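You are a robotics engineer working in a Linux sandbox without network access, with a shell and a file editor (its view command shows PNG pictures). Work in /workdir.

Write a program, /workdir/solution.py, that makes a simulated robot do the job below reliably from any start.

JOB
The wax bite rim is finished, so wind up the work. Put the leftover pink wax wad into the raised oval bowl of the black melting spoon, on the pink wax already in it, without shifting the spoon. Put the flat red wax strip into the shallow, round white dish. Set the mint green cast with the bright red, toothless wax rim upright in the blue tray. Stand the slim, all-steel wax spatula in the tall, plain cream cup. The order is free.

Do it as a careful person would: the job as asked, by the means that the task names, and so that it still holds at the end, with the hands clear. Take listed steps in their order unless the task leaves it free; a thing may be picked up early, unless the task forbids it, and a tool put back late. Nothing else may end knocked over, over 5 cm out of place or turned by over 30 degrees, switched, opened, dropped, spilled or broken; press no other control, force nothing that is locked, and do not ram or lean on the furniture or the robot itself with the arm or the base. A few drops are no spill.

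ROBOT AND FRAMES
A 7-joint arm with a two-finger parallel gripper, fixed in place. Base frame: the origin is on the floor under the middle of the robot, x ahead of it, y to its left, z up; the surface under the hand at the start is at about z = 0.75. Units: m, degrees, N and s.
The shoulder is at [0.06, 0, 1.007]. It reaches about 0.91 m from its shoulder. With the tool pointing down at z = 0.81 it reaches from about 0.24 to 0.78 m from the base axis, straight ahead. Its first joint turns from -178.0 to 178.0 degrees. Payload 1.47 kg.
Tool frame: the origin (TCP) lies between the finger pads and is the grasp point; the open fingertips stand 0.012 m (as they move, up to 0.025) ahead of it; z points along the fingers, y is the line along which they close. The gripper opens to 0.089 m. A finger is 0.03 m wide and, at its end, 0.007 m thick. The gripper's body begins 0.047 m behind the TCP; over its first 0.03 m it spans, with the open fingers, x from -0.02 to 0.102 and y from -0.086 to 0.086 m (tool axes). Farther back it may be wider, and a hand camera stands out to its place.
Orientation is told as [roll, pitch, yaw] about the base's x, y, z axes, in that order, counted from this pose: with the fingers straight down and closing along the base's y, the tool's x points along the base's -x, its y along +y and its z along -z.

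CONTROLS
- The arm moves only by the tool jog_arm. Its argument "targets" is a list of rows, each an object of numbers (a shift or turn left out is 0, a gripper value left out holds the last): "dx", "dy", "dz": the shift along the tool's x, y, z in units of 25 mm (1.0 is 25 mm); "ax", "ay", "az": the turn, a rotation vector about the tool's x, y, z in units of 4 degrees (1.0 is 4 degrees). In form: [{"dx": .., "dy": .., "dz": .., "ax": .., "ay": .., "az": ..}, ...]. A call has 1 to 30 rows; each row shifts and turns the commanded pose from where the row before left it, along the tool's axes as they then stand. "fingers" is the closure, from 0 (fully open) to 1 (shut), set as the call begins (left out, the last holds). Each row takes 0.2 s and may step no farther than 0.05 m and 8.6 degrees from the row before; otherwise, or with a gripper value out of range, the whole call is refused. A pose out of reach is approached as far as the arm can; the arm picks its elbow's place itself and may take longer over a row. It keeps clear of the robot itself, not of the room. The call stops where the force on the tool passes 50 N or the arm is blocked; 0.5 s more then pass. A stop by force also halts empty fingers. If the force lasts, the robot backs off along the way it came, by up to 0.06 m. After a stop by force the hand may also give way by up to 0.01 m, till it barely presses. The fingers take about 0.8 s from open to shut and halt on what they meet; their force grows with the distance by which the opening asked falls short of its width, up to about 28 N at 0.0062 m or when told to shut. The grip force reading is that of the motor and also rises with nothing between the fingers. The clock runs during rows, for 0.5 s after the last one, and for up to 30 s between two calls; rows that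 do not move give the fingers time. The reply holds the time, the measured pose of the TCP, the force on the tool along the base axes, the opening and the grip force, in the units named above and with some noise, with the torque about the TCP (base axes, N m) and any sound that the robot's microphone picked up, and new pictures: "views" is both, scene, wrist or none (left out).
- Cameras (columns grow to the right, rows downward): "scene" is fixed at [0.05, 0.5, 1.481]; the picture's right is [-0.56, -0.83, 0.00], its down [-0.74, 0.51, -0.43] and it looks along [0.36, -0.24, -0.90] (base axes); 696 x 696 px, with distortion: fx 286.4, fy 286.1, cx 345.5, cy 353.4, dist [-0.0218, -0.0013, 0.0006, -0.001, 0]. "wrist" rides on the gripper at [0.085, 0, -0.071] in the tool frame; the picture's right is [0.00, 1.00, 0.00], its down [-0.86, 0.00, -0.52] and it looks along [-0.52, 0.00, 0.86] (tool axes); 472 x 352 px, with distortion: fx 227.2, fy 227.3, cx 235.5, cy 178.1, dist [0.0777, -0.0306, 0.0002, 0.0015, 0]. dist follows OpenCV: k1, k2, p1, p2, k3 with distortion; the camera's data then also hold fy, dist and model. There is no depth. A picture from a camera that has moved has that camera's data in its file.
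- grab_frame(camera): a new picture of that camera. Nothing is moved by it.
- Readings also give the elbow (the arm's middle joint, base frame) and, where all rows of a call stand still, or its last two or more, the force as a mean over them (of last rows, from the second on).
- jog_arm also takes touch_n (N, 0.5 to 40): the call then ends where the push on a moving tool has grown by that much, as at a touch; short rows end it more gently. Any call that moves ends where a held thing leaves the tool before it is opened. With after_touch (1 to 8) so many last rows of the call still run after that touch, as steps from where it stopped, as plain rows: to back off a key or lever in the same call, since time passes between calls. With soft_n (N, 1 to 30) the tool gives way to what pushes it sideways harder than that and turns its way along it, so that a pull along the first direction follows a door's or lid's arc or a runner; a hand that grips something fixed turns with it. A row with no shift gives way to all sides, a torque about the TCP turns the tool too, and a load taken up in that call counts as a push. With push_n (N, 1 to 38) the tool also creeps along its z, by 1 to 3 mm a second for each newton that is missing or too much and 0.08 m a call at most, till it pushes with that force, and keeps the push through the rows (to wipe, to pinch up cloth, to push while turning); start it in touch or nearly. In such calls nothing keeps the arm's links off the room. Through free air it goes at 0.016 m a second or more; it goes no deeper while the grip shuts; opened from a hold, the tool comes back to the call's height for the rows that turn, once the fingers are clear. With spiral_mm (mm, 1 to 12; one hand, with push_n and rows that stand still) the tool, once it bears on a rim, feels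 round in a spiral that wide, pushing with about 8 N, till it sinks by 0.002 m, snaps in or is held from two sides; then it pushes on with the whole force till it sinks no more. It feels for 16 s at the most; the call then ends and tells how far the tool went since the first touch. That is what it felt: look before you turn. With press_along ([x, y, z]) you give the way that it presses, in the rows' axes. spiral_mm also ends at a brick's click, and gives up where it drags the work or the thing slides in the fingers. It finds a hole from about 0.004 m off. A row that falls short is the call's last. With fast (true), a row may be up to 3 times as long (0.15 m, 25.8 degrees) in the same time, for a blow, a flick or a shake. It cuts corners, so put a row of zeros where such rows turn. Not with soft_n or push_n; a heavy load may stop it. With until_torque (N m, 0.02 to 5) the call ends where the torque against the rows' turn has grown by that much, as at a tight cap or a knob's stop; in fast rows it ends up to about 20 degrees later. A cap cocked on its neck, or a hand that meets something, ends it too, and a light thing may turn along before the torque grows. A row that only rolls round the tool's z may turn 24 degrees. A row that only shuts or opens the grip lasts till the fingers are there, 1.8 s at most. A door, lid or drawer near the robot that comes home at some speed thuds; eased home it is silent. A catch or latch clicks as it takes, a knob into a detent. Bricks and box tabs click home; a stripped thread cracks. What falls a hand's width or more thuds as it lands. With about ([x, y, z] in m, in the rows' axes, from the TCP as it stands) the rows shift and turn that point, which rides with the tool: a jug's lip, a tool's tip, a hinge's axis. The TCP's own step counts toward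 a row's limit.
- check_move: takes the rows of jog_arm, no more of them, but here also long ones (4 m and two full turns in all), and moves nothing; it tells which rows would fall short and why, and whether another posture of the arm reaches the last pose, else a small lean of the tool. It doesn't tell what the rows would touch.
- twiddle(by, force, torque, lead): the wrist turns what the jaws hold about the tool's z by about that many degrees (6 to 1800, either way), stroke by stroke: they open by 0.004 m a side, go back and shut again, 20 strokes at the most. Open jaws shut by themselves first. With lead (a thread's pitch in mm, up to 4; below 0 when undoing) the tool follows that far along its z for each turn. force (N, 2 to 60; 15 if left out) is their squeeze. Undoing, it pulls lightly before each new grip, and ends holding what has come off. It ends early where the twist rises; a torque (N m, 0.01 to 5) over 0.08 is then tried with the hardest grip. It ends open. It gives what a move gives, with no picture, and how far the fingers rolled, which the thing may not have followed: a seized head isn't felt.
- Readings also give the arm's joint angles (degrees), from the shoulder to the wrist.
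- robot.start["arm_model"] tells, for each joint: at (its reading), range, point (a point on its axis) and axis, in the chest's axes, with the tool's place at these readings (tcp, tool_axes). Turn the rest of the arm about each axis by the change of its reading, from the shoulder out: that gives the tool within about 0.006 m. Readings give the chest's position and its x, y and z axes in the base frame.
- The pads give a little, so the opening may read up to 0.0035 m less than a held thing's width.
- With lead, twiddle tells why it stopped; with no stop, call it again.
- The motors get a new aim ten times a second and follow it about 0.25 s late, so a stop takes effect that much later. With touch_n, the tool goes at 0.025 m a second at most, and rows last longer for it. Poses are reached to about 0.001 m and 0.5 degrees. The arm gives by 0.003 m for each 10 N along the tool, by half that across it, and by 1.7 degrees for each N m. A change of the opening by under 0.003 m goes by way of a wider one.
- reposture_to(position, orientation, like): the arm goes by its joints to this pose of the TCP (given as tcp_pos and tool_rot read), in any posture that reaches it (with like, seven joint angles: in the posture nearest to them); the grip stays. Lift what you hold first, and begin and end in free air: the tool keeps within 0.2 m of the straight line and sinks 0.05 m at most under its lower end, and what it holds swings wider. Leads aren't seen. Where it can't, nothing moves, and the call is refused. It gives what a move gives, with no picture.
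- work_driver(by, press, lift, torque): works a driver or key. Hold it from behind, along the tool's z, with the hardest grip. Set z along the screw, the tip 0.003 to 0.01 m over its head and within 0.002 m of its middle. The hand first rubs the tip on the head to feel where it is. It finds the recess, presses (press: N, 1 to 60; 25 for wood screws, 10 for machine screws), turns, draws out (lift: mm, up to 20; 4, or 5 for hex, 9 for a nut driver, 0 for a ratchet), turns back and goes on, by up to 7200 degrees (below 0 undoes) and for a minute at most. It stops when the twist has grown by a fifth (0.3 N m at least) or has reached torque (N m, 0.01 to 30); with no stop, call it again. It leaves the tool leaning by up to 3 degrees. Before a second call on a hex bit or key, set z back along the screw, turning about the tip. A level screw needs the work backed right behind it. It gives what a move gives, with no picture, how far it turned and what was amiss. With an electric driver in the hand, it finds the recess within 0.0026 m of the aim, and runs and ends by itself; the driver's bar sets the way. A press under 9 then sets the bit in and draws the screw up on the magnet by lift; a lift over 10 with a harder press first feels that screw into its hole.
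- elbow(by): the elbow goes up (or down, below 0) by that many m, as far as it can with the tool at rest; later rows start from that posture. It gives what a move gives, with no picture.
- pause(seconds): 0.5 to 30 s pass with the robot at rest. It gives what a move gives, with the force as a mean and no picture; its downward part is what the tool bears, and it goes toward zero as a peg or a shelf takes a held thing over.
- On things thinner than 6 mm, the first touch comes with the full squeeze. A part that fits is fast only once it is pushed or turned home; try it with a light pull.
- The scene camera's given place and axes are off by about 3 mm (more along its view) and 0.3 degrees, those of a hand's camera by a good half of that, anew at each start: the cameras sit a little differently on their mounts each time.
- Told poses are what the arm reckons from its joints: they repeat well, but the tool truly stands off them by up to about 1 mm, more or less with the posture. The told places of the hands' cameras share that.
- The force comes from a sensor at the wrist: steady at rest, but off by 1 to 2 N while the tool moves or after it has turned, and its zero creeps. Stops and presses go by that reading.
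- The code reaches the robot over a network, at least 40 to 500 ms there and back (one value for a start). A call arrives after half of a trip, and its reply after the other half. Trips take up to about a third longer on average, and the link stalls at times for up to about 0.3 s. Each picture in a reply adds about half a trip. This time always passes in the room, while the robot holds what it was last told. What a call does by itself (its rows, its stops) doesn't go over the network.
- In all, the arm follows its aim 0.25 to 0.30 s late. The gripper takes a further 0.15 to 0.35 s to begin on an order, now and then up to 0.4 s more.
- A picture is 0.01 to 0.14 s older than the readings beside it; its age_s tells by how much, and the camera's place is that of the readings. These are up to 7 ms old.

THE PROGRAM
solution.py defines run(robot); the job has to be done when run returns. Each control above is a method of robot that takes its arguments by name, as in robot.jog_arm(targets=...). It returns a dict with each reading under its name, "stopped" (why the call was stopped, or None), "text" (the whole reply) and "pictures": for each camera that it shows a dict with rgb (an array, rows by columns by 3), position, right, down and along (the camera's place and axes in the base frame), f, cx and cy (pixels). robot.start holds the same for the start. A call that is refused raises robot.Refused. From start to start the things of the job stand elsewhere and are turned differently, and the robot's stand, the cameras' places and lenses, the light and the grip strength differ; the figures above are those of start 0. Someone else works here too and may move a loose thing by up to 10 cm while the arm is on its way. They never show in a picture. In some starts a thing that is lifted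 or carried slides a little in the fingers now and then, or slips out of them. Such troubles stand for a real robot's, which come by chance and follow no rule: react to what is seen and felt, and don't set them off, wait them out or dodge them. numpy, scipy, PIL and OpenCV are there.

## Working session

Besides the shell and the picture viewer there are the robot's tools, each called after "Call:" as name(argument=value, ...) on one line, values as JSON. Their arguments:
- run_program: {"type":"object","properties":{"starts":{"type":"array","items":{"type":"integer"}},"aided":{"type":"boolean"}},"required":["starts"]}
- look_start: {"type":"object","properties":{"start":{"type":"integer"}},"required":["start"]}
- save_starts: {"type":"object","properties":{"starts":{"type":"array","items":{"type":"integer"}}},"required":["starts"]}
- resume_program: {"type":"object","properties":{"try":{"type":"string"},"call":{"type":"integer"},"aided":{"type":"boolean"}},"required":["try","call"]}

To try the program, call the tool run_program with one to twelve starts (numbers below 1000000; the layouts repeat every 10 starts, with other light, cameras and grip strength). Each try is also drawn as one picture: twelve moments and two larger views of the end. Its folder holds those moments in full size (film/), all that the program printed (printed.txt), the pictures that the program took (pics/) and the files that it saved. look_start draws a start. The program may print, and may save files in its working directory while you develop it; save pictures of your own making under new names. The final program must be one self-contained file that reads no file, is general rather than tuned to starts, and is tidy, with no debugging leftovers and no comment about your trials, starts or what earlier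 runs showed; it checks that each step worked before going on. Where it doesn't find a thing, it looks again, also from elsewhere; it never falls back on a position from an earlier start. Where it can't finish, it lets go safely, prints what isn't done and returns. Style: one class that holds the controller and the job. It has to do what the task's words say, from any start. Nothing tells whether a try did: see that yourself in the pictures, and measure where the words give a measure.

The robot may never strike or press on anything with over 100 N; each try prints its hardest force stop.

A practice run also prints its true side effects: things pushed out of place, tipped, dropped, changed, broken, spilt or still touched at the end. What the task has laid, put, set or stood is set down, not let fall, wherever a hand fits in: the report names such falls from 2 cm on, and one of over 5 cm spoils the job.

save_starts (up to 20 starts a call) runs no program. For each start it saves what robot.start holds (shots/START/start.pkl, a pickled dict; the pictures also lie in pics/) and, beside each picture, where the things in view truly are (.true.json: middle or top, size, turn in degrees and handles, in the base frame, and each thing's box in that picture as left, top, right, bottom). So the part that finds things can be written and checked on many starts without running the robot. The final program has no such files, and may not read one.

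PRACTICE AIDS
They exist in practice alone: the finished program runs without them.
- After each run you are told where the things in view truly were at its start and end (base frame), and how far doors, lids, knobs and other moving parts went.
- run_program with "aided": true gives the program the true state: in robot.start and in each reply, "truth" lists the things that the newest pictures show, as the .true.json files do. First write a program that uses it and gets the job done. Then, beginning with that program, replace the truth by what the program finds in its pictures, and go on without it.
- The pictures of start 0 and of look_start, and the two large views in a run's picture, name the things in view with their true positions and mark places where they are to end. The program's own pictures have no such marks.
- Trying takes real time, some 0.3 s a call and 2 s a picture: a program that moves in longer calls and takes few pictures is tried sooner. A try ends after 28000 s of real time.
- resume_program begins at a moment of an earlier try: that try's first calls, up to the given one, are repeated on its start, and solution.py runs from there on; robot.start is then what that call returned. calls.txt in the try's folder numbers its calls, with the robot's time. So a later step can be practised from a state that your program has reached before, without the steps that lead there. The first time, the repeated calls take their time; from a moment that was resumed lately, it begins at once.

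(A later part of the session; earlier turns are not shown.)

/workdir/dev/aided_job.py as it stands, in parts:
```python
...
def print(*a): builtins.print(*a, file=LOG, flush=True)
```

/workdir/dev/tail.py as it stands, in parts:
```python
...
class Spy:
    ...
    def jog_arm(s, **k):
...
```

Call:
run_program(starts=[60,61,62,63,65,68], aided=true)

```text
start 60: the program ran to its end; ended at 276 s after 116 calls; force stops 0; side effects: rim cast is still touched; rim cast was dropped, not set down; mint cast with wax rim was let fall 12 cm into its place; picture: runs/019_start60/film.png
truly, at the start (base frame, m): pink wax wad middle [0.216, 0.509, 0.76], turned -164.0 degrees; melting spoon bowl top [0.387, 0.282, 0.815], turned -45.0 degrees; red wax strip middle [0.53, 0.187, 0.752], turned -142.0 degrees; white plastic dish middle [0.222, 0.628, 0.758], turned -131.0 degrees; mint cast with wax rim middle [0.391, 0.453, 0.766], turned 59.0 degrees; finished tray top [0.018, 0.598, 0.754], turned 141.0 degrees; steel wax spatula middle [0.517, 0.339, 0.754], turned -21.0 degrees; instrument cup middle [0.361, 0.089, 0.798], turned -114.0 degrees; blue job tray middle [0.018, 0.598, 0.765], turned 141.0 degrees; wax melting spoon middle [0.351, 0.313, 0.787], turned -45.0 degrees; yellow note middle [0.37, 0.679, 1.027], turned -45.0 degrees
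truly, at the end (base frame, m): pink wax wad middle [0.216, 0.509, 0.76], turned -164.0 degrees; melting spoon bowl top [0.387, 0.282, 0.815], turned -45.0 degrees; red wax strip middle [0.53, 0.187, 0.752], turned -142.0 degrees; white plastic dish middle [0.222, 0.628, 0.758], turned -131.0 degrees; mint cast with wax rim middle [0.155, 0.206, 0.761], turned 53.0 degrees; finished tray top [0.019, 0.598, 0.754], turned 141.0 degrees; steel wax spatula middle [0.517, 0.339, 0.754], turned -21.0 degrees; instrument cup middle [0.361, 0.089, 0.798], turned -114.0 degrees; blue job tray middle [0.019, 0.598, 0.765], turned 141.0 degrees
truly, parts that move: tooth case lid turns from 0 (shut) to 150 (open) degrees: -0 at the start, -0 to -0 on the way, -0 at the end; tooth case lid turns from 0 (shut) to 150 (open) degrees: -0 at the start, -0 to -0 on the way, -0 at the end; tooth case lid turns from 0 (shut) to 150 (open) degrees: -0 at the start, -0 to -0 on the way, -0 at the end; tooth case lid turns from 0 (shut) to 150 (open) degrees: -0 at the start, -0 to -0 on the way, -0 at the end; tooth case lid turns from 0 (shut) to 150 (open) degrees: -0 at the start, -0 to -0 on the way, -0 at the end; tooth case lid turns from 0 (shut) to 150 (open) degrees: -0 at the start, -0 to -0 on the way, -0 at the end
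Not done: the cast was not seen in the tray.
Not done: the strip was not seen in the dish.
Not done: the wad was not seen in the bowl.
Not done: the spatula was not seen in the cup.

start 61: the program ran to its end; ended at 255 s after 137 calls; force stops 0; side effects: glue was pushed out of place; finished tray was pushed out of place; picture: runs/019_start61/film.png
truly, at the start (base frame, m): pink wax wad middle [0.209, 0.356, 0.76], turned 165.0 degrees; melting spoon bowl top [0.422, 0.388, 0.815], turned -45.0 degrees; red wax strip middle [0.331, 0.276, 0.752], turned 138.0 degrees; white plastic dish middle [0.178, 0.768, 0.758], turned -6.0 degrees; mint cast with wax rim middle [0.42, 0.618, 0.766], turned 147.0 degrees; finished tray top [0.028, 0.646, 0.754], turned -104.0 degrees; steel wax spatula middle [0.612, 0.482, 0.754], turned -137.0 degrees; instrument cup middle [0.502, 0.296, 0.798], turned 78.0 degrees; blue job tray middle [0.028, 0.646, 0.765], turned -104.0 degrees
truly, at the end (base frame, m): pink wax wad middle [0.209, 0.356, 0.76], turned 165.0 degrees; melting spoon bowl top [0.422, 0.388, 0.815], turned -45.0 degrees; red wax strip middle [0.331, 0.276, 0.752], turned 138.0 degrees; white plastic dish middle [0.182, 0.773, 0.758], turned -1.0 degrees; mint cast with wax rim middle [0.28, 0.636, 0.769], turned 159.0 degrees; finished tray top [0.28, 0.636, 0.754], turned -112.0 degrees; steel wax spatula middle [0.658, 0.484, 0.754], turned -132.0 degrees; instrument cup middle [0.502, 0.296, 0.798], turned 78.0 degrees; wax melting spoon middle [0.387, 0.419, 0.787], turned -45.0 degrees; blue job tray middle [0.28, 0.636, 0.765], turned -112.0 degrees; cream note middle [0.54, 0.642, 1.012], turned -45.0 degrees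; beige note middle [0.488, 0.704, 1.012], turned -45.0 degrees
truly, parts that move: tooth case lid turns from 0 (shut) to 150 (open) degrees: -0 at the start, -0 to -0 on the way, -0 at the end; tooth case lid turns from 0 (shut) to 150 (open) degrees: -0 at the start, -0 to -0 on the way, -0 at the end; tooth case lid turns from 0 (shut) to 150 (open) degrees: -0 at the start, -0 to -0 on the way, -0 at the end; tooth case lid turns from 0 (shut) to 150 (open) degrees: -0 at the start, -0 to -0 on the way, -0 at the end; tooth case lid turns from 0 (shut) to 150 (open) degrees: -0 at the start, -0 to -0 on the way, -0 at the end; tooth case lid turns from 0 (shut) to 150 (open) degrees: -0 at the start, -0 to -0 on the way, -0 at the end; tooth case lid turns from 0 (shut) to 150 (open) degrees: -0 at the start, -0 to -0 on the way, -0 at the end; tooth case lid turns from 0 (shut) to 150 (open) degrees: -0 at the start, -0 to -0 on the way, -0 at the end
Not done: the strip was not seen in the dish.
Not done: the wad was not seen in the bowl.
Not done: the spatula was not seen in the cup.

start 62: the program ran to its end; ended at 157 s after 90 calls; force stops 0; side effects: glue was pushed out of place; finished tray was pushed out of place; picture: runs/019_start62/film.png
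truly, at the start (base frame, m): pink wax wad middle [0.326, 0.186, 0.76], turned 92.0 degrees; melting spoon bowl top [0.387, 0.353, 0.815], turned -45.0 degrees; red wax strip middle [0.226, 0.301, 0.752], turned 141.0 degrees; white plastic dish middle [0.145, 0.761, 0.758], turned 15.0 degrees; mint cast with wax rim middle [0.399, 0.601, 0.766], turned 0.0 degrees; finished tray top [0.117, 0.479, 0.754], turned 84.0 degrees; steel wax spatula middle [0.455, 0.456, 0.754], turned 133.0 degrees; instrument cup middle [0.426, 0.216, 0.798], turned -72.0 degrees; wax melting spoon middle [0.351, 0.384, 0.787], turned -45.0 degrees; blue job tray middle [0.117, 0.479, 0.765], turned 84.0 degrees; cream note middle [0.504, 0.606, 1.012], turned -45.0 degrees; beige note middle [0.452, 0.669, 1.012], turned -45.0 degrees
truly, at the end (base frame, m): pink wax wad middle [0.326, 0.186, 0.76], turned 92.0 degrees; melting spoon bowl top [0.387, 0.352, 0.815], turned -45.0 degrees; red wax strip middle [0.226, 0.301, 0.752], turned 141.0 degrees; white plastic dish middle [0.145, 0.761, 0.758], turned 15.0 degrees; mint cast with wax rim middle [0.285, 0.529, 0.769], turned -70.0 degrees; finished tray top [0.289, 0.53, 0.754], turned 110.0 degrees; steel wax spatula middle [0.461, 0.489, 0.754], turned 124.0 degrees; instrument cup middle [0.426, 0.216, 0.798], turned -72.0 degrees; wax melting spoon middle [0.351, 0.384, 0.787], turned -45.0 degrees; blue job tray middle [0.289, 0.53, 0.765], turned 110.0 degrees; cream note middle [0.504, 0.606, 1.012], turned -45.0 degrees; beige note middle [0.452, 0.669, 1.012], turned -45.0 degrees; yellow note middle [0.37, 0.75, 1.027], turned -45.0 degrees; white note middle [0.656, 0.462, 1.012], turned -45.0 degrees
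truly, parts that move: tooth case lid turns from 0 (shut) to 150 (open) degrees: -0 at the start, -0 to -0 on the way, -0 at the end; tooth case lid turns from 0 (shut) to 150 (open) degrees: -0 at the start, -0 to -0 on the way, -0 at the end; tooth case lid turns from 0 (shut) to 150 (open) degrees: -0 at the start, -0 to -0 on the way, -0 at the end; tooth case lid turns from 0 (shut) to 150 (open) degrees: -0 at the start, -0 to -0 on the way, -0 at the end; tooth case lid turns from 0 (shut) to 150 (open) degrees: -0 at the start, -0 to -0 on the way, -0 at the end; tooth case lid turns from 0 (shut) to 150 (open) degrees: -0 at the start, -0 to -0 on the way, -0 at the end; tooth case lid turns from 0 (shut) to 150 (open) degrees: -0 at the start, -0 to -0 on the way, -0 at the end; tooth case lid turns from 0 (shut) to 150 (open) degrees: -0 at the start, -0 to -0 on the way, -0 at the end
Not done: the strip was not seen in the dish.
Not done: the wad was not seen in the bowl.
Not done: the spatula was not seen in the cup.

start 63: the program ran to its end; ended at 225 s after 126 calls; force stops 0; side effects: none; picture: runs/019_start63/film.png
truly, at the start (base frame, m): pink wax wad middle [0.149, 0.301, 0.76], turned 55.0 degrees; melting spoon bowl top [0.387, 0.282, 0.815], turned -45.0 degrees; red wax strip middle [0.409, 0.145, 0.752], turned -120.0 degrees; white plastic dish middle [0.209, 0.672, 0.758], turned -11.0 degrees; mint cast with wax rim middle [0.407, 0.521, 0.766], turned 171.0 degrees; finished tray top [0.116, 0.45, 0.754], turned -170.0 degrees; steel wax spatula middle [0.474, 0.363, 0.754], turned 111.0 degrees; instrument cup middle [0.528, 0.189, 0.798], turned -121.0 degrees; beige note middle [0.452, 0.598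, 1.012], turned -45.0 degrees; cream note middle [0.504, 0.536, 1.012], turned -45.0 degrees; yellow note middle [0.37, 0.679, 1.027], turned -45.0 degrees; yellow study cast middle [0.507, 0.677, 1.074], turned -55.0 degrees; blue study cast middle [0.571, 0.613, 1.071], turned -43.0 degrees; wax melting spoon middle [0.351, 0.313, 0.787], turned -45.0 degrees; cream study cast middle [0.635, 0.549, 1.074], turned -31.0 degrees; white note middle [0.656, 0.392, 1.012], turned -45.0 degrees
truly, at the end (base frame, m): pink wax wad middle [0.149, 0.301, 0.76], turned 55.0 degrees; melting spoon bowl top [0.387, 0.282, 0.815], turned -45.0 degrees; red wax strip middle [0.409, 0.145, 0.752], turned -120.0 degrees; white plastic dish middle [0.209, 0.672, 0.758], turned -11.0 degrees; mint cast with wax rim middle [0.12, 0.451, 0.769], turned -81.0 degrees; finished tray top [0.119, 0.452, 0.754], turned -171.0 degrees; steel wax spatula middle [0.474, 0.363, 0.754], turned 111.0 degrees; instrument cup middle [0.528, 0.189, 0.798], turned -121.0 degrees; blue job tray middle [0.119, 0.452, 0.765], turned -171.0 degrees; wax melting spoon middle [0.351, 0.313, 0.787], turned -45.0 degrees; yellow note middle [0.37, 0.679, 1.027], turned -45.0 degrees; beige note middle [0.452, 0.598, 1.012], turned -45.0 degrees; cream note middle [0.504, 0.536, 1.012], turned -45.0 degrees
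truly, parts that move: tooth case lid turns from 0 (shut) to 150 (open) degrees: -0 at the start, -0 to -0 on the way, -0 at the end; tooth case lid turns from 0 (shut) to 150 (open) degrees: -0 at the start, -0 to -0 on the way, -0 at the end; tooth case lid turns from 0 (shut) to 150 (open) degrees: -0 at the start, -0 to -0 on the way, -0 at the end; tooth case lid turns from 0 (shut) to 150 (open) degrees: -0 at the start, -0 to -0 on the way, -0 at the end; tooth case lid turns from 0 (shut) to 150 (open) degrees: -0 at the start, -0 to -0 on the way, -0 at the end; tooth case lid turns from 0 (shut) to 150 (open) degrees: -0 at the start, -0 to -0 on the way, -0 at the end
Not done: the strip was not seen in the dish.
Not done: the wad was not seen in the bowl.
Not done: the spatula was not seen in the cup.

start 65: the program ran to its end; ended at 152 s after 98 calls; force stops 0; side effects: none; picture: runs/019_start65/film.png
truly, at the start (base frame, m): pink wax wad middle [0.298, 0.51, 0.76], turned -51.0 degrees; melting spoon bowl top [0.422, 0.317, 0.815], turned -45.0 degrees; red wax strip middle [0.428, 0.393, 0.752], turned -64.0 degrees; white plastic dish middle [0.23, 0.717, 0.758], turned -97.0 degrees; mint cast with wax rim middle [0.419, 0.526, 0.766], turned 79.0 degrees; finished tray top [0.109, 0.518, 0.754], turned 34.0 degrees; steel wax spatula middle [0.526, 0.41, 0.754], turned 153.0 degrees; instrument cup middle [0.479, 0.234, 0.798], turned -135.0 degrees; wax melting spoon middle [0.387, 0.349, 0.787], turned -45.0 degrees; white note middle [0.691, 0.427, 1.012], turned -45.0 degrees; torch head middle [0.725, 0.265, 0.828], turned -45.0 degrees; cream note middle [0.539, 0.571, 1.012], turned -45.0 degrees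; alcohol torch bottle middle [0.725, 0.266, 0.807], turned -45.0 degrees; beige note middle [0.488, 0.633, 1.012], turned -45.0 degrees; wick holder middle [0.59, 0.492, 0.777], turned -45.0 degrees; oilcloth mat middle [0.533, 0.506, 0.75], turned -45.0 degrees
truly, at the end (base frame, m): pink wax wad middle [0.298, 0.51, 0.76], turned -51.0 degrees; melting spoon bowl top [0.422, 0.317, 0.815], turned -45.0 degrees; red wax strip middle [0.428, 0.393, 0.752], turned -64.0 degrees; white plastic dish middle [0.23, 0.717, 0.758], turned -97.0 degrees; mint cast with wax rim middle [0.18, 0.589, 0.78], turned 120.0 degrees; finished tray top [0.101, 0.512, 0.754], turned 34.0 degrees; steel wax spatula middle [0.526, 0.41, 0.754], turned 153.0 degrees; instrument cup middle [0.479, 0.234, 0.798], turned -135.0 degrees; blue job tray middle [0.101, 0.512, 0.765], turned 34.0 degrees; wax melting spoon middle [0.387, 0.349, 0.787], turned -45.0 degrees; black phone middle [0.312, 0.837, 0.829], turned -1.0 degrees; grey phone stand middle [0.389, 0.755, 0.766], turned -51.0 degrees; yellow note middle [0.406, 0.715, 1.027], turned -45.0 degrees; beige note middle [0.488, 0.633, 1.012], turned -45.0 degrees; tooth case lid middle [0.5, 0.631, 0.78], turned to -0.0 degrees (shut 0.0, open 150.0); bagged cast middle [0.478, 0.725, 0.796], turned 105.0 degrees
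truly, parts that move: tooth case lid turns from 0 (shut) to 150 (open) degrees: -0 at the start, -0 to -0 on the way, -0 at the end; tooth case lid turns from 0 (shut) to 150 (open) degrees: -0 at the start, -0 to -0 on the way, -0 at the end; tooth case lid turns from 0 (shut) to 150 (open) degrees: -0 at the start, -0 to -0 on the way, -0 at the end; tooth case lid turns from 0 (shut) to 150 (open) degrees: -0 at the start, -0 to -0 on the way, -0 at the end; tooth case lid turns from 0 (shut) to 150 (open) degrees: -0 at the start, -0 to -0 on the way, -0 at the end
Not done: the cast was not seen in the tray.
Not done: the strip was not seen in the dish.
Not done: the wad was not seen in the bowl.
Not done: the spatula was not seen in the cup.

start 68: the program ran to its end; ended at 515 s after 287 calls; force stops 0; side effects: none; picture: runs/019_start68/film.png
truly, at the start (base frame, m): pink wax wad middle [0.359, 0.228, 0.76], turned 115.0 degrees; melting spoon bowl top [0.523, -0.074, 0.815], turned -90.0 degrees; red wax strip middle [0.366, -0.083, 0.752], turned 155.0 degrees; white plastic dish middle [0.632, 0.297, 0.758], turned 4.0 degrees; mint cast with wax rim middle [0.653, 0.104, 0.766], turned 53.0 degrees; finished tray top [0.455, 0.451, 0.754], turned -169.0 degrees; steel wax spatula middle [0.649, -0.126, 0.754], turned 94.0 degrees; instrument cup middle [0.534, -0.223, 0.798], turned 151.0 degrees; wax melting spoon middle [0.52, -0.027, 0.787], turned -90.0 degrees; torch head middle [0.7, -0.326, 0.828], turned -90.0 degrees; white note middle [0.791, -0.187, 1.012], turned -90.0 degrees; alcohol torch bottle middle [0.7, -0.325, 0.807], turned -90.0 degrees
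truly, at the end (base frame, m): pink wax wad middle [0.359, 0.228, 0.76], turned 115.0 degrees; red wax strip middle [0.366, -0.083, 0.752], turned 155.0 degrees; white plastic dish middle [0.632, 0.297, 0.758], turned 4.0 degrees; mint cast with wax rim middle [0.454, 0.454, 0.769], turned -77.0 degrees; finished tray top [0.454, 0.455, 0.754], turned -168.0 degrees; instrument cup middle [0.534, -0.223, 0.798], turned 151.0 degrees; blue job tray middle [0.454, 0.455, 0.765], turned -168.0 degrees; wax melting spoon middle [0.52, -0.027, 0.787], turned -90.0 degrees
truly, parts that move: tooth case lid turns from 0 (shut) to 150 (open) degrees: -0 at the start, -0 to -0 on the way, -0 at the end; tooth case lid turns from 0 (shut) to 150 (open) degrees: -0 at the start, -0 to -0 on the way, -0 at the end; tooth case lid turns from 0 (shut) to 150 (open) degrees: -0 at the start, -0 to -0 on the way, -0 at the end; tooth case lid turns from 0 (shut) to 150 (open) degrees: -0 at the start, -0 to -0 on the way, -0 at the end
Not done: the strip was not seen in the dish.
Not done: the wad was not seen in the bowl.
Not done: the spatula was not seen in the cup.
```

```bash
cd /workdir; for s in 61 62 60; do echo "=== $s"; grep -v "^ *search\|^ *fit" runs/019_start$s/log.txt | sed -n '/DROP/,$p' | cut -c1-170 | head -60; done
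```

```text
=== 61
   !! DROP cast 0.002 [0.075 0.644 0.812]
   >> moved 74.2 finished tray [0.03  0.646 0.754] [0.034 0.644 0.754] tcp [0.0741, 0.641, 0.8242]
 put  -> False z 0.8242 gap 0.0099
 lay_back  ... t 75.1
     !! 80.4 stopped in row 13: the held thing left the tool; the commanded pose is [0.376, 0.617, 0.807] 0.0
     >> moved 80.4 white plastic dish [0.178 0.768 0.758] [0.182 0.773 0.758] tcp [0.376, 0.617, 0.807]
     >> moved 80.4 finished tray [0.034 0.644 0.754] [0.28  0.636 0.754] tcp [0.376, 0.617, 0.807]
     >> moved 80.4 steel wax spatula [0.612 0.482 0.754] [0.658 0.484 0.754] tcp [0.376, 0.617, 0.807]
   !! travel failed 0.045756044718836986 [61.9, 51.4, 1.9, 68.3, -2.7, 55.8, -83.2]
 lay_back  -> None z 0.807 gap 0.0
 locate tray ... t 80.4
 locate tray -> True z 0.9318 gap 0.0887
 has_tumbled  ... t 120.2
   !! cast_pose 0.89 [0.307 0.667 0.785] tilt 92 truth [([0.305, 0.667, 0.784], 92)] #25
 has_tumbled  -> True z 0.8751 gap 0.0887
 way 0 of 18 cost 14.4 spin -82 lean 18 gap 0.089 w 0.063 PINCH x -0.003
 pick cast ... t 141.9
   reach_round cast -> True z 0.8085 gap 0.0887
 pick cast -> True z 0.809 gap 0.0636
 set_upright  ... t 161.0
   way 0 of 40 cost 0.7 spin -31 lean 58 [0.1835, 0.4633, 0.7936]
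     feel  -> True z 0.8016 gap 0.0632
   touch_down  True [ 0.3 -0.4  8.8] 0.0632
   >> moved 175.7 mint cast with wax rim [0.197 0.476 0.784] [0.177 0.454 0.765] tcp [0.1838, 0.463, 0.8025]
 set_upright  -> None z 0.8528 gap 0.0765
 has_tumbled  ... t 178.2
   !! cast_pose 0.85 [0.178 0.455 0.767] tilt 5 truth [([0.177, 0.454, 0.765], 0)] #29
 has_tumbled  -> False z 0.8753 gap 0.0884
 locate cast ... t 207.1
 locate cast -> True z 0.8977 gap 0.0884
 way 0 of 558 cost 0.1 spin 64 lean 0 gap 0.086 w 0.060 firm x 0.000
 pick cast ... t 212.4
   still_there cast -> True z 0.8307 gap 0.0857
   reach_round cast -> True z 0.7759 gap 0.0857
   still_there cast -> True z 0.7761 gap 0.0857
 pick cast -> True z 0.7762 gap 0.0598
 can_carry  -> True z 0.7762 gap 0.0598
 put  ... t 232.2
   way 0 of 116 cost 0.8 spin 88 lean 0 [0.2821, 0.6359, 0.7797]
   still_there tray -> True z 0.8219 gap 0.0598
     feel  -> True z 0.7831 gap 0.0598
   touch_down  True [ 0.5 -0.6  4.3] 0.0598
 put  -> True z 0.8342 gap 0.0741
 check cast ... t 248.1
 check cast -> True z 0.924 gap 0.0887
 END [0. 0. 0.] ['cast'] 255.4 cpu 24.572317582
=== 62
   !! DROP cast 0.000 [0.166 0.503 0.813]
 put  -> False z 0.8232 gap 0.036
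 lay_back  ... t 63.4
     >> moved 68.4 finished tray [0.118 0.48  0.754] [0.321 0.543 0.801] tcp [0.3971, 0.6012, 0.8066]
     >> moved 68.4 steel wax spatula [0.455 0.456 0.754] [0.461 0.489 0.754] tcp [0.3971, 0.6012, 0.8066]
     >> moved 69.8 finished tray [0.321 0.543 0.801] [0.329 0.546 0.804] tcp [0.3972, 0.6013, 0.8019]
     >> moved 70.8 finished tray [0.329 0.546 0.804] [0.322 0.544 0.802] tcp [0.3972, 0.601, 0.8052]
       >> moved 72.5 finished tray [0.322 0.544 0.802] [0.329 0.546 0.804] tcp [0.3975, 0.6012, 0.8016]
     feel  -> True z 0.8016 gap 0.0355
   touch_down  True [ 0.5 -0.6 25.2] 0.0355
   >> moved 75.2 mint cast with wax rim [0.367 0.603 0.777] [0.368 0.604 0.768] tcp [0.3975, 0.6011, 0.8022]
   >> moved 75.2 finished tray [0.328 0.546 0.804] [0.341 0.549 0.805] tcp [0.3975, 0.6011, 0.8022]
 lay_back  -> None z 0.8532 gap 0.0496
 locate tray ... t 77.7
     >> moved 81.9 finished tray [0.341 0.549 0.805] [0.289 0.53  0.754] tcp [0.136, 0.4335, 0.9326]
 locate tray -> True z 0.8857 gap 0.0883
 locate cast ... t 101.0
 locate cast -> True z 0.902 gap 0.0883
 way 0 of 110 cost 5.4 spin 180 lean 0 gap 0.074 w 0.063 firm x 0.007
 pick cast ... t 110.4
   still_there cast -> True z 0.8292 gap 0.0736
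   reach_round cast -> True z 0.7753 gap 0.0736
   still_there cast -> True z 0.7753 gap 0.0736
 pick cast -> True z 0.7755 gap 0.0632
 can_carry  -> True z 0.7755 gap 0.0632
 put  ... t 132.5
   way 0 of 69 cost 1.0 spin 133 lean 0 [0.2946, 0.532, 0.779]
   still_there tray -> True z 0.8214 gap 0.0632
     feel  -> True z 0.7817 gap 0.0632
   touch_down  True [0.  0.1 3.3] 0.0632
   >> moved 146.0 mint cast with wax rim [0.286 0.529 0.772] [0.285 0.529 0.769] tcp [0.2947, 0.5323, 0.7827]
 put  -> True z 0.833 gap 0.0771
 check cast ... t 148.5
 check cast -> True z 0.9236 gap 0.0888
 END [0. 0. 0.] ['cast'] 157.1 cpu 15.349302708
=== 60
   !! DROP cast 0.001 [0.034 0.528 0.812]
 put  -> False z 0.8261 gap 0.0248
 lay_back  ... t 77.7
     feel  -> True z 0.7997 gap 0.0232
   touch_down  True [ 0.2 -0.9 24.7] 0.0232
   >> moved 93.5 mint cast with wax rim [0.377 0.46  0.769] [0.371 0.464 0.77 ] tcp [0.3926, 0.4515, 0.8002]
   >> moved 97.0 mint cast with wax rim [0.371 0.464 0.77 ] [0.371 0.465 0.82 ] tcp [0.392, 0.4519, 0.8498]
 lay_back  -> None z 0.8498 gap 0.0376
 locate tray ... t 97.0
     >> moved 100.0 mint cast with wax rim [0.371 0.465 0.82 ] [-0.016  0.571  0.925] tcp [0.0359, 0.5718, 0.9374]
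 locate tray -> True z 0.9376 gap 0.0888
 locate cast ... t 101.2
     >> moved 105.1 mint cast with wax rim [-0.016  0.571  0.925] [0.316 0.429 0.879] tcp [0.352, 0.3926, 0.8948]
     >> moved 109.0 mint cast with wax rim [0.316 0.429 0.879] [0.221 0.404 0.893] tcp [0.2652, 0.3785, 0.9086]
     >> moved 116.0 mint cast with wax rim [0.221 0.404 0.893] [0.182 0.208 0.816] tcp [0.2092, 0.2354, 0.8527]
     >> moved 123.1 mint cast with wax rim [0.182 0.208 0.816] [0.283 0.44  1.06 ] tcp [0.3203, 0.4055, 1.0754]
     !! short 129.1 ["out of reach, approached as far as the arm can: row 10 (row 10: the arm would meet the robot's body; short by 0.037 m and 5.0 degrees)"] [143.2, -30
     >> moved 129.1 mint cast with wax rim [0.283 0.44  1.06 ] [0.107 0.297 0.86 ] tcp [0.1138, 0.2531, 0.8895]
   !! travel failed 0.05546061101410777 [143.2, -30.6, -28.5, 161.8, -55.0, 81.4, 115.7]
     !! short 133.8 ['out of reach, approached as far as the arm can: row 8 (row 8: joint 2, 4 at its end (1 is at the shoulder); short by 0.003 m and 1.0 degrees)'] [156
     >> moved 133.8 mint cast with wax rim [0.107 0.297 0.86 ] [0.114 0.238 0.85 ] tcp [0.1471, 0.2108, 0.8809]
   !! travel failed 0.14429596889965673 [156.5, -115.8, -49.4, 181.1, -83.5, 130.3, 72.1]
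     >> moved 138.0 mint cast with wax rim [0.114 0.238 0.849] [0.159 0.296 0.876] tcp [0.2011, 0.2758, 0.9013]
     >> moved 142.3 mint cast with wax rim [0.159 0.295 0.876] [0.239 0.46  1.059] tcp [0.2796, 0.4299, 1.0755]
     >> moved 148.7 mint cast with wax rim [0.239 0.46  1.059] [0.526 0.315 0.937] tcp [0.5446, 0.2684, 0.9542]
     >> moved 152.8 mint cast with wax rim [0.525 0.315 0.937] [0.338 0.303 0.878] tcp [0.363, 0.2596, 0.8959]
     >> moved 156.6 mint cast with wax rim [0.338 0.303 0.879] [0.242 0.295 0.894] tcp [0.2794, 0.2612, 0.9097]
     >> moved 163.1 mint cast with wax rim [0.242 0.295 0.894] [0.14  0.102 0.792] tcp [0.1868, 0.1065, 0.8178]
     >> moved 170.1 mint cast with wax rim [0.141 0.102 0.792] [0.405 0.353 1.06 ] tcp [0.43, 0.3097, 1.0763]
     >> moved 174.9 mint cast with wax rim [0.405 0.353 1.06 ] [0.1   0.309 0.879] tcp [0.1463, 0.2989, 0.9023]
     !! short 180.0 ["out of reach, approached as far as the arm can: row 6 (row 6: the arm would meet the robot's body; short by 0.01 m and 4.0 degrees)"] [116.8, -37.4,
     >> moved 180.0 mint cast with wax rim [0.1   0.309 0.879] [0.041 0.262 0.842] tcp [0.0723, 0.2433, 0.8804]
   !! travel failed 0.03780305215251047 [116.8, -37.4, -5.1, 166.6, -36.6, 63.9, 62.7]
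     >> moved 184.7 mint cast with wax rim [0.041 0.262 0.842] [0.165 0.21  0.763] tcp [0.2221, 0.1907, 0.8792]
 locate cast -> False z 0.8793 gap 0.0888
 check cast ... t 185.9
 check cast -> False z 0.9243 gap 0.0888
 locate tray ... t 206.7
 locate tray -> True z 0.9377 gap 0.0888
 locate cast ... t 212.9
 locate cast -> False z 0.9547 gap 0.0888
 check cast ... t 255.3
 check cast -> False z 0.9234 gap 0.0888
 END [0. 0. 0.] [] 275.3 cpu 21.339637989
```

```bash
cd /workdir; for s in 63 65 68; do echo "=== $s"; grep -v "^ *search\|^ *fit\|\.\.\. t\|feel\|still_there\|has_tumbled" runs/019_start$s/log.txt | sed -n '/DROP/,$p' | cut -c1-150 | sed 's/ tcp .*//' | head -70; done
```

```text
=== 63
   !! DROP cast 0.000 [0.186 0.468 0.814]
   >> moved 61.6 finished tray [0.116 0.45  0.754] [0.119 0.452 0.754]
   !! LIES [([0.169, 0.465, 0.783], 31)] #11
 put  -> False z 0.8284 gap 0.0
   !! cast_pose 0.86 [0.169 0.467 0.785] tilt 30 truth [([0.169, 0.465, 0.783], 31)] #14
 !! NO WAY 0
 check cast -> False z 0.9242 gap 0.0888
 locate tray -> True z 0.925 gap 0.0888
   !! cast_pose 0.88 [0.17  0.467 0.785] tilt 33 truth [([0.169, 0.465, 0.783], 31)] #22
 way 0 of 16 cost 10.0 spin 105 lean 18 gap 0.089 w 0.063 PINCH x -0.005
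   reach_round cast -> True z 0.8026 gap 0.0888
   >> moved 139.5 mint cast with wax rim [0.169 0.465 0.783] [0.167 0.468 0.782]
 pick cast -> True z 0.8028 gap 0.0651
   way 0 of 54 cost 0.5 spin 31 lean 51 [0.3094, 0.5366, 0.7802]
   touch_down  True [-0.  -0.2  4.8] 0.0651
   >> moved 155.9 mint cast with wax rim [0.31  0.551 0.77 ] [0.31  0.551 0.766]
 set_upright  -> None z 0.8352 gap 0.0783
   !! cast_pose 0.81 [0.312 0.554 0.766] tilt 5 truth [([0.31, 0.551, 0.766], 0)] #26
 locate cast -> True z 0.9038 gap 0.0888
 way 0 of 453 cost 0.1 spin -76 lean 0 gap 0.086 w 0.060 firm x 0.000
   reach_round cast -> True z 0.7758 gap 0.0861
 pick cast -> True z 0.776 gap 0.06
 can_carry  -> True z 0.776 gap 0.06
   way 0 of 120 cost 0.9 spin 17 lean 0 [0.1199, 0.4524, 0.7797]
   touch_down  True [0.2 0.1 6.9] 0.06
 put  -> True z 0.8371 gap 0.0741
 check cast -> True z 0.9235 gap 0.0888
 END [0. 0. 0.] ['cast'] 224.8 cpu 27.408932674
=== 65
   !! DROP cast -0.004 [0.159 0.58  0.812]
   >> moved 66.4 finished tray [0.107 0.517 0.754] [0.101 0.512 0.754]
   !! LIES [([0.18, 0.589, 0.78], 34)] #11
 put  -> False z 0.8222 gap 0.0
     !! short 81.0 ['out of reach, approached as far as the arm can: row 4 (row 4: the arm is stretched; short by 0.006 m and 2.0 degrees)'] [70.8, 67
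   !! travel failed 0.05511748706790534 [70.8, 67.5, -12.4, 25.9, -151.0, -84.9, 164.0]
     !! short 84.6 ["out of reach, approached as far as the arm can: row 7 (row 7: the arm would meet the robot's body; short by 0.015 m and 6.0 degre
   !! travel failed 0.025389732195540495 [134.0, 62.4, -70.8, 74.1, -146.1, -59.3, 175.1]
   !! cast_pose 0.85 [0.179 0.59  0.781] tilt 30 truth [([0.18, 0.589, 0.78], 34)] #14
 !! NO WAY 229
 check cast -> False z 0.9239 gap 0.0889
 locate tray -> True z 0.9262 gap 0.0889
     !! short 127.7 ['out of reach, approached as far as the arm can: row 4 (row 4: the arm is stretched; short by 0.019 m and 7.0 degrees)'] [71.9, 7
   !! travel failed 0.06719131122443167 [71.9, 71.0, -43.7, 27.1, -116.9, -89.0, 154.3]
     !! short 131.5 ["out of reach, approached as far as the arm can: row 8 (row 8: the arm would meet the robot's body; short by 0.008 m and 3.0 degr
   !! travel failed 0.01762191218971458 [132.4, 70.2, -78.6, 69.1, -138.5, -63.4, 174.3]
   !! cast_pose 0.87 [0.18  0.591 0.781] tilt 32 truth [([0.18, 0.589, 0.78], 34)] #22
 !! NO WAY 273
     !! short 140.8 ["out of reach, approached as far as the arm can: row 1 (row 1: the arm would meet the robot's body; short by 0.017 m and 3.0 degr
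   !! travel failed 0.21555212143433597 [132.3, 70.1, -78.6, 68.9, -138.6, -63.6, 174.3]
     !! short 141.9 ["out of reach, approached as far as the arm can: row 1 (row 1: the arm would meet the robot's body; short by 0.014 m and 4.0 degr
   !! travel failed 0.109354418388279 [132.3, 70.1, -78.6, 68.9, -138.6, -63.6, 174.3]
     !! short 144.5 ["out of reach, approached as far as the arm can: row 1 (row 1: the arm would meet the robot's body; short by 0.018 m and 3.0 degr
   !! travel failed 0.21564387808513105 [132.3, 70.1, -78.6, 68.9, -138.6, -63.6, 174.3]
     !! short 145.5 ["out of reach, approached as far as the arm can: row 1 (row 1: the arm would meet the robot's body; short by 0.011 m and 3.0 degr
   !! travel failed 0.10874281977646282 [132.3, 70.1, -78.6, 68.9, -138.6, -63.6, 174.3]
     !! short 148.1 ["out of reach, approached as far as the arm can: row 1 (row 1: the arm would meet the robot's body; short by 0.018 m and 3.0 degr
   !! travel failed 0.21564387808513105 [132.3, 70.1, -78.6, 68.9, -138.6, -63.6, 174.3]
     !! short 149.3 ["out of reach, approached as far as the arm can: row 2 (row 2: the arm would meet the robot's body; short by 0.006 m and 6.0 degr
   !! travel failed 0.1408478519819307 [132.0, 70.0, -78.7, 68.6, -138.2, -64.3, 175.1]
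 check cast -> False z 0.8788 gap 0.0889
   !! short 151.9 ["out of reach, approached as far as the arm can: row 1 (row 1: the arm would meet the robot's body; short by 0.021 m and 3.0 degree
 !! travel failed 0.2503950679624202 [132.0, 70.0, -78.6, 68.7, -138.2, -64.3, 175.1]
 END [0. 0. 0.] [] 151.9 cpu 23.812930407
=== 68
   !! DROP cast 0.002 [0.455 0.395 0.81 ]
   !! LIES [([0.501, 0.362, 0.78], 92)] #11
 put  -> False z 0.8196 gap 0.0
     !! short 78.2 ['out of reach, approached as far as the arm can: row 5 (row 5: joint 6 at its end (1 is at the shoulder); short by 0.019 m and 7.0
   !! travel failed 0.06616491202873151 [39.5, 69.7, -37.8, 27.7, -127.6, -92.0, 158.2]
   !! cast_pose 0.82 [0.5   0.363 0.782] tilt 90 truth [([0.501, 0.362, 0.78], 92)] #14
 way 0 of 204 cost 1.2 spin 45 lean 58 gap 0.089 w 0.063 PINCH x -0.004
   reach_round cast -> True z 0.7861 gap 0.0887
 pick cast -> True z 0.7862 gap 0.0635
   way 0 of 84 cost 1.2 spin 89 lean 32 [0.4986, 0.207, 0.7653]
   touch_down  False [ 0.6  0.3 35.5] 0.0632
 set_upright  -> None z 0.8008 gap 0.0632
     !! 126.3 stopped in row 23: the held thing left the tool; the commanded pose is [0.5011, 0.3623, 0.8172] 0.0
     >> moved 126.3 finished tray [0.455 0.451 0.754] [0.454 0.455 0.754]
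   !! travel failed 0.001736263624079795 [32.3, 50.4, -21.5, 105.4, -78.9, -66.0, 33.6]
 lay_back  -> None z 0.8172 gap 0.0
 locate tray -> True z 0.9277 gap 0.0887
   !! cast_pose 0.86 [0.508 0.371 0.766] tilt 173 truth [([0.507, 0.369, 0.765], 179)] #19
 way 0 of 1031 cost 18.4 spin 60 lean 22 gap 0.089 w 0.063 PINCH x 0.003
   reach_round cast -> True z 0.7805 gap 0.0887
   >> moved 172.8 mint cast with wax rim [0.507 0.369 0.765] [0.51  0.371 0.765]
 pick cast -> True z 0.7805 gap 0.0655
   way 0 of 105 cost 0.2 spin 31 lean 58 [0.5002, 0.1991, 0.7905]
   touch_down  True [-0.1  0.  -2.8] 0.0655
   >> moved 190.9 mint cast with wax rim [0.51  0.21  0.783] [0.528 0.243 0.765]
 set_upright  -> None z 0.8376 gap 0.0796
   !! cast_pose 0.73 [0.529 0.24  0.764] tilt 170 truth [([0.528, 0.243, 0.765], 179)] #23
 way 0 of 2535 cost 15.9 spin -82 lean 58 gap 0.089 w 0.063 PINCH x -0.006
   reach_round cast -> True z 0.779 gap 0.0887
 pick cast -> True z 0.7789 gap 0.0648
   way 0 of 182 cost 0.4 spin -118 lean 42 [0.4882, 0.2231, 0.7882]
   touch_down  True [-0.1 -0.2  6.9] 0.0648
   >> moved 264.0 mint cast with wax rim [0.491 0.237 0.789] [0.5   0.248 0.78 ]
   >> moved 266.6 mint cast with wax rim [0.5   0.248 0.78 ] [0.571 0.243 0.78 ]
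 set_upright  -> None z 0.8452 gap 0.0788
   >> moved 268.1 mint cast with wax rim [0.571 0.243 0.78 ] [0.576 0.246 0.779]
   !! cast_pose 0.85 [0.577 0.248 0.779] tilt 97 truth [([0.576, 0.246, 0.779], 102)] #27
 way 0 of 229 cost 2.1 spin 68 lean 42 gap 0.089 w 0.063 PINCH x 0.016
   reach_round cast -> True z 0.7919 gap 0.0887
 pick cast -> True z 0.792 gap 0.0677
   way 0 of 86 cost -0.0 spin 31 lean 55 [0.4833, 0.1876, 0.7549]
   touch_down  False [-0.1 -1.  20.2] 0.0677
 set_upright  -> None z 0.7751 gap 0.0677
   touch_down  True [-0.1  0.6 -0.3] 0.0671
   >> moved 339.7 mint cast with wax rim [0.574 0.246 0.78 ] [0.572 0.244 0.779]
 lay_back  -> None z 0.8422 gap 0.0808
 locate tray -> True z 0.9267 gap 0.0887
     !! short 359.5 ['out of reach, approached as far as the arm can: row 4 (row 4: joint 6 at its end (1 is at the shoulder); short by 0.01 m and 4.0
   !! travel failed 0.07599710766517326 [20.3, 71.9, -49.1, 28.1, -114.0, -93.2, 154.2]
   !! cast_pose 0.90 [0.573 0.246 0.779] tilt 100 truth [([0.572, 0.244, 0.779], 102)] #32
 way 45 of 246 cost 8.6 spin 68 lean 2 gap 0.089 w 0.063 PINCH x 0.007
     !! short 378.2 ['out of reach, approached as far as the arm can: row 1 (row 1: joint 6 at its end (1 is at the shoulder); short by 0.003 m and 0.
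   reach_round cast -> False z 0.8497 gap 0.0887
 pick cast -> False z 0.8508 gap 0.0887
 locate tray -> True z 0.9266 gap 0.0887
     !! short 404.3 ['out of reach, approached as far as the arm can: row 4 (row 4: joint 6 at its end (1 is at the shoulder); short by 0.006 m and 2.
   !! travel failed 0.07315744066237677 [18.6, 71.9, -40.9, 24.3, -122.6, -92.7, 157.7]
   !! cast_pose 0.93 [0.572 0.246 0.779] tilt 99 truth [([0.572, 0.244, 0.779], 102)] #37
 way 47 of 255 cost 8.2 spin 66 lean 2 gap 0.089 w 0.063 PINCH x 0.007
   reach_round cast -> True z 0.796 gap 0.0887
 pick cast -> True z 0.7961 gap 0.0668
   way 0 of 131 cost -0.0 spin 31 lean 58 [0.4758, 0.1818, 0.7808]
   touch_down  True [-0.4  0.1  6. ] 0.0668
   >> moved 444.5 mint cast with wax rim [0.483 0.196 0.783] [0.474 0.184 0.765]
 set_upright  -> None z 0.8372 gap 0.0808
   !! cast_pose 0.87 [0.476 0.186 0.77 ] tilt 10 truth [([0.474, 0.184, 0.765], 0)] #41
 locate cast -> True z 0.9099 gap 0.0887
 way 0 of 528 cost 0.0 spin -4 lean 0 gap 0.086 w 0.060 firm x 0.000
   reach_round cast -> True z 0.7757 gap 0.0857
 pick cast -> True z 0.7762 gap 0.0599
```

```bash
cd /workdir; ls runs/019_start68/film | head -20; grep -n "" runs/019_start68/calls.txt | sed -n '52,75p' | cut -c1-200; grep -n "feel\|touch_down\|set_upright" runs/019_start68/log.txt | head
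```

```text
00_0s.png
01_18s.png
02_46s.png
03_71s.png
04_96s.png
05_126s.png
06_170s.png
07_218s.png
08_278s.png
09_347s.png
10_438s.png
11_515s.png
52:52 99.8 s jog_arm
53:53 102.3 s jog_arm
54:54 103.2 s jog_arm
55:55 104.9 s jog_arm
56:56 105.8 s jog_arm
57:57 106.9 s jog_arm
58:58 107.2 s check_move
59:59 112.9 s jog_arm
60:60 114.0 s jog_arm
61:61 115.2 s jog_arm
62:62 116.6 s jog_arm
63:63 117.8 s jog_arm
64:64 119.1 s jog_arm
65:65 120.0 s jog_arm
66:66 126.3 s jog_arm
67:67 127.5 s jog_arm
68:68 130.6 s jog_arm
69:69 131.5 s jog_arm
70:70 133.3 s jog_arm
71:71 136.1 s jog_arm
72:72 137.0 s jog_arm
73:73 139.5 s jog_arm
74:74 143.5 s reposture_to
75:75 145.5 s jog_arm
42: set_upright  ... t 105.8
44:     feel  -> True z 0.8 gap 0.0632
45:   touch_down  False [ 0.6  0.3 35.5] 0.0632
46: set_upright  -> None z 0.8008 gap 0.0632
63: set_upright  ... t 176.3
65:     feel  -> True z 0.7869 gap 0.0655
66:   touch_down  True [-0.1  0.  -2.8] 0.0655
68: set_upright  -> None z 0.8376 gap 0.0796
76: set_upright  ... t 250.1
78:     feel  -> True z 0.7943 gap 0.0648
```

```bash
cd /workdir; cat > solution.py <<'EOF'
def run(robot):
    o = robot.jog_arm(targets=[{}]*3, views="both")
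    print(o['tcp_pos'], o['tool_rot'], o['joint angles'], o['mean force'], o['torque'])
    print([t for t in o['truth'] if 'mint' in t['name']])
EOF
```

```text
(no output)
```

Call:
resume_program(try="019_start68", call=60, aided=true)

```text
start 68: the program ran to its end; ended at 116 s after 1 calls; force stops 0; side effects: rim cast tipped; rim cast is still touched; picture: runs/020_start68/film.png
truly, at the start (base frame, m): pink wax wad middle [0.359, 0.228, 0.76], turned 115.0 degrees; melting spoon bowl top [0.523, -0.074, 0.815], turned -90.0 degrees; red wax strip middle [0.366, -0.083, 0.752], turned 155.0 degrees; white plastic dish middle [0.632, 0.297, 0.758], turned 4.0 degrees; mint cast with wax rim middle [0.653, 0.104, 0.766], turned 53.0 degrees; finished tray top [0.455, 0.451, 0.754], turned -169.0 degrees; steel wax spatula middle [0.649, -0.126, 0.754], turned 94.0 degrees; instrument cup middle [0.534, -0.223, 0.798], turned 151.0 degrees; wax melting spoon middle [0.52, -0.027, 0.787], turned -90.0 degrees; torch head middle [0.7, -0.326, 0.828], turned -90.0 degrees; white note middle [0.791, -0.187, 1.012], turned -90.0 degrees; alcohol torch bottle middle [0.7, -0.325, 0.807], turned -90.0 degrees
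truly, at the end (base frame, m): pink wax wad middle [0.359, 0.228, 0.76], turned 115.0 degrees; melting spoon bowl top [0.523, -0.074, 0.815], turned -90.0 degrees; red wax strip middle [0.366, -0.083, 0.752], turned 155.0 degrees; white plastic dish middle [0.632, 0.297, 0.758], turned 4.0 degrees; mint cast with wax rim middle [0.506, 0.193, 0.782], turned 24.0 degrees; finished tray top [0.455, 0.451, 0.754], turned -169.0 degrees; steel wax spatula middle [0.649, -0.126, 0.754], turned 94.0 degrees; instrument cup middle [0.534, -0.223, 0.798], turned 151.0 degrees; wax melting spoon middle [0.52, -0.027, 0.787], turned -90.0 degrees; blue job tray middle [0.455, 0.451, 0.765], turned -169.0 degrees; tooth case lid middle [0.8, 0.092, 0.78], turned to -0.0 degrees (shut 0.0, open 150.0); tooth case middle [0.8, 0.092, 0.772], turned -86.0 degrees; tooth case lid middle [0.8, 0.092, 0.765], turned to -0.0 degrees (shut 0.0, open 150.0); tooth case middle [0.8, 0.092, 0.757], turned -87.0 degrees; oilcloth mat middle [0.734, -0.02, 0.75], turned -90.0 degrees; bagged cast middle [0.843, 0.166, 0.766], turned -70.0 degrees
truly, parts that move: tooth case lid turns from 0 (shut) to 150 (open) degrees: -0 at the start, -0 to -0 on the way, -0 at the end; tooth case lid turns from 0 (shut) to 150 (open) degrees: -0 at the start, -0 to -0 on the way, -0 at the end; tooth case lid turns from 0 (shut) to 150 (open) degrees: -0 at the start, -0 to -0 on the way, -0 at the end; tooth case lid turns from 0 (shut) to 150 (open) degrees: -0 at the start, -0 to -0 on the way, -0 at the end
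[0.4993, 0.2071, 0.7999] [-0.1, -32.3, -65.0] [73.8, 70.2, -66.3, 78.2, -149.1, -64.0, 81.7] [0.34, -0.14, 0.28] [0.0, -0.02, 0.0]
[{'name': 'mint cast with wax rim', 'centre': [0.506, 0.193, 0.782], 'size': [0.063, 0.06, 0.031], 'yaw': 24.0, 'tilt': 83, 'foot_top_z': [0.75, 0.813]}]
```

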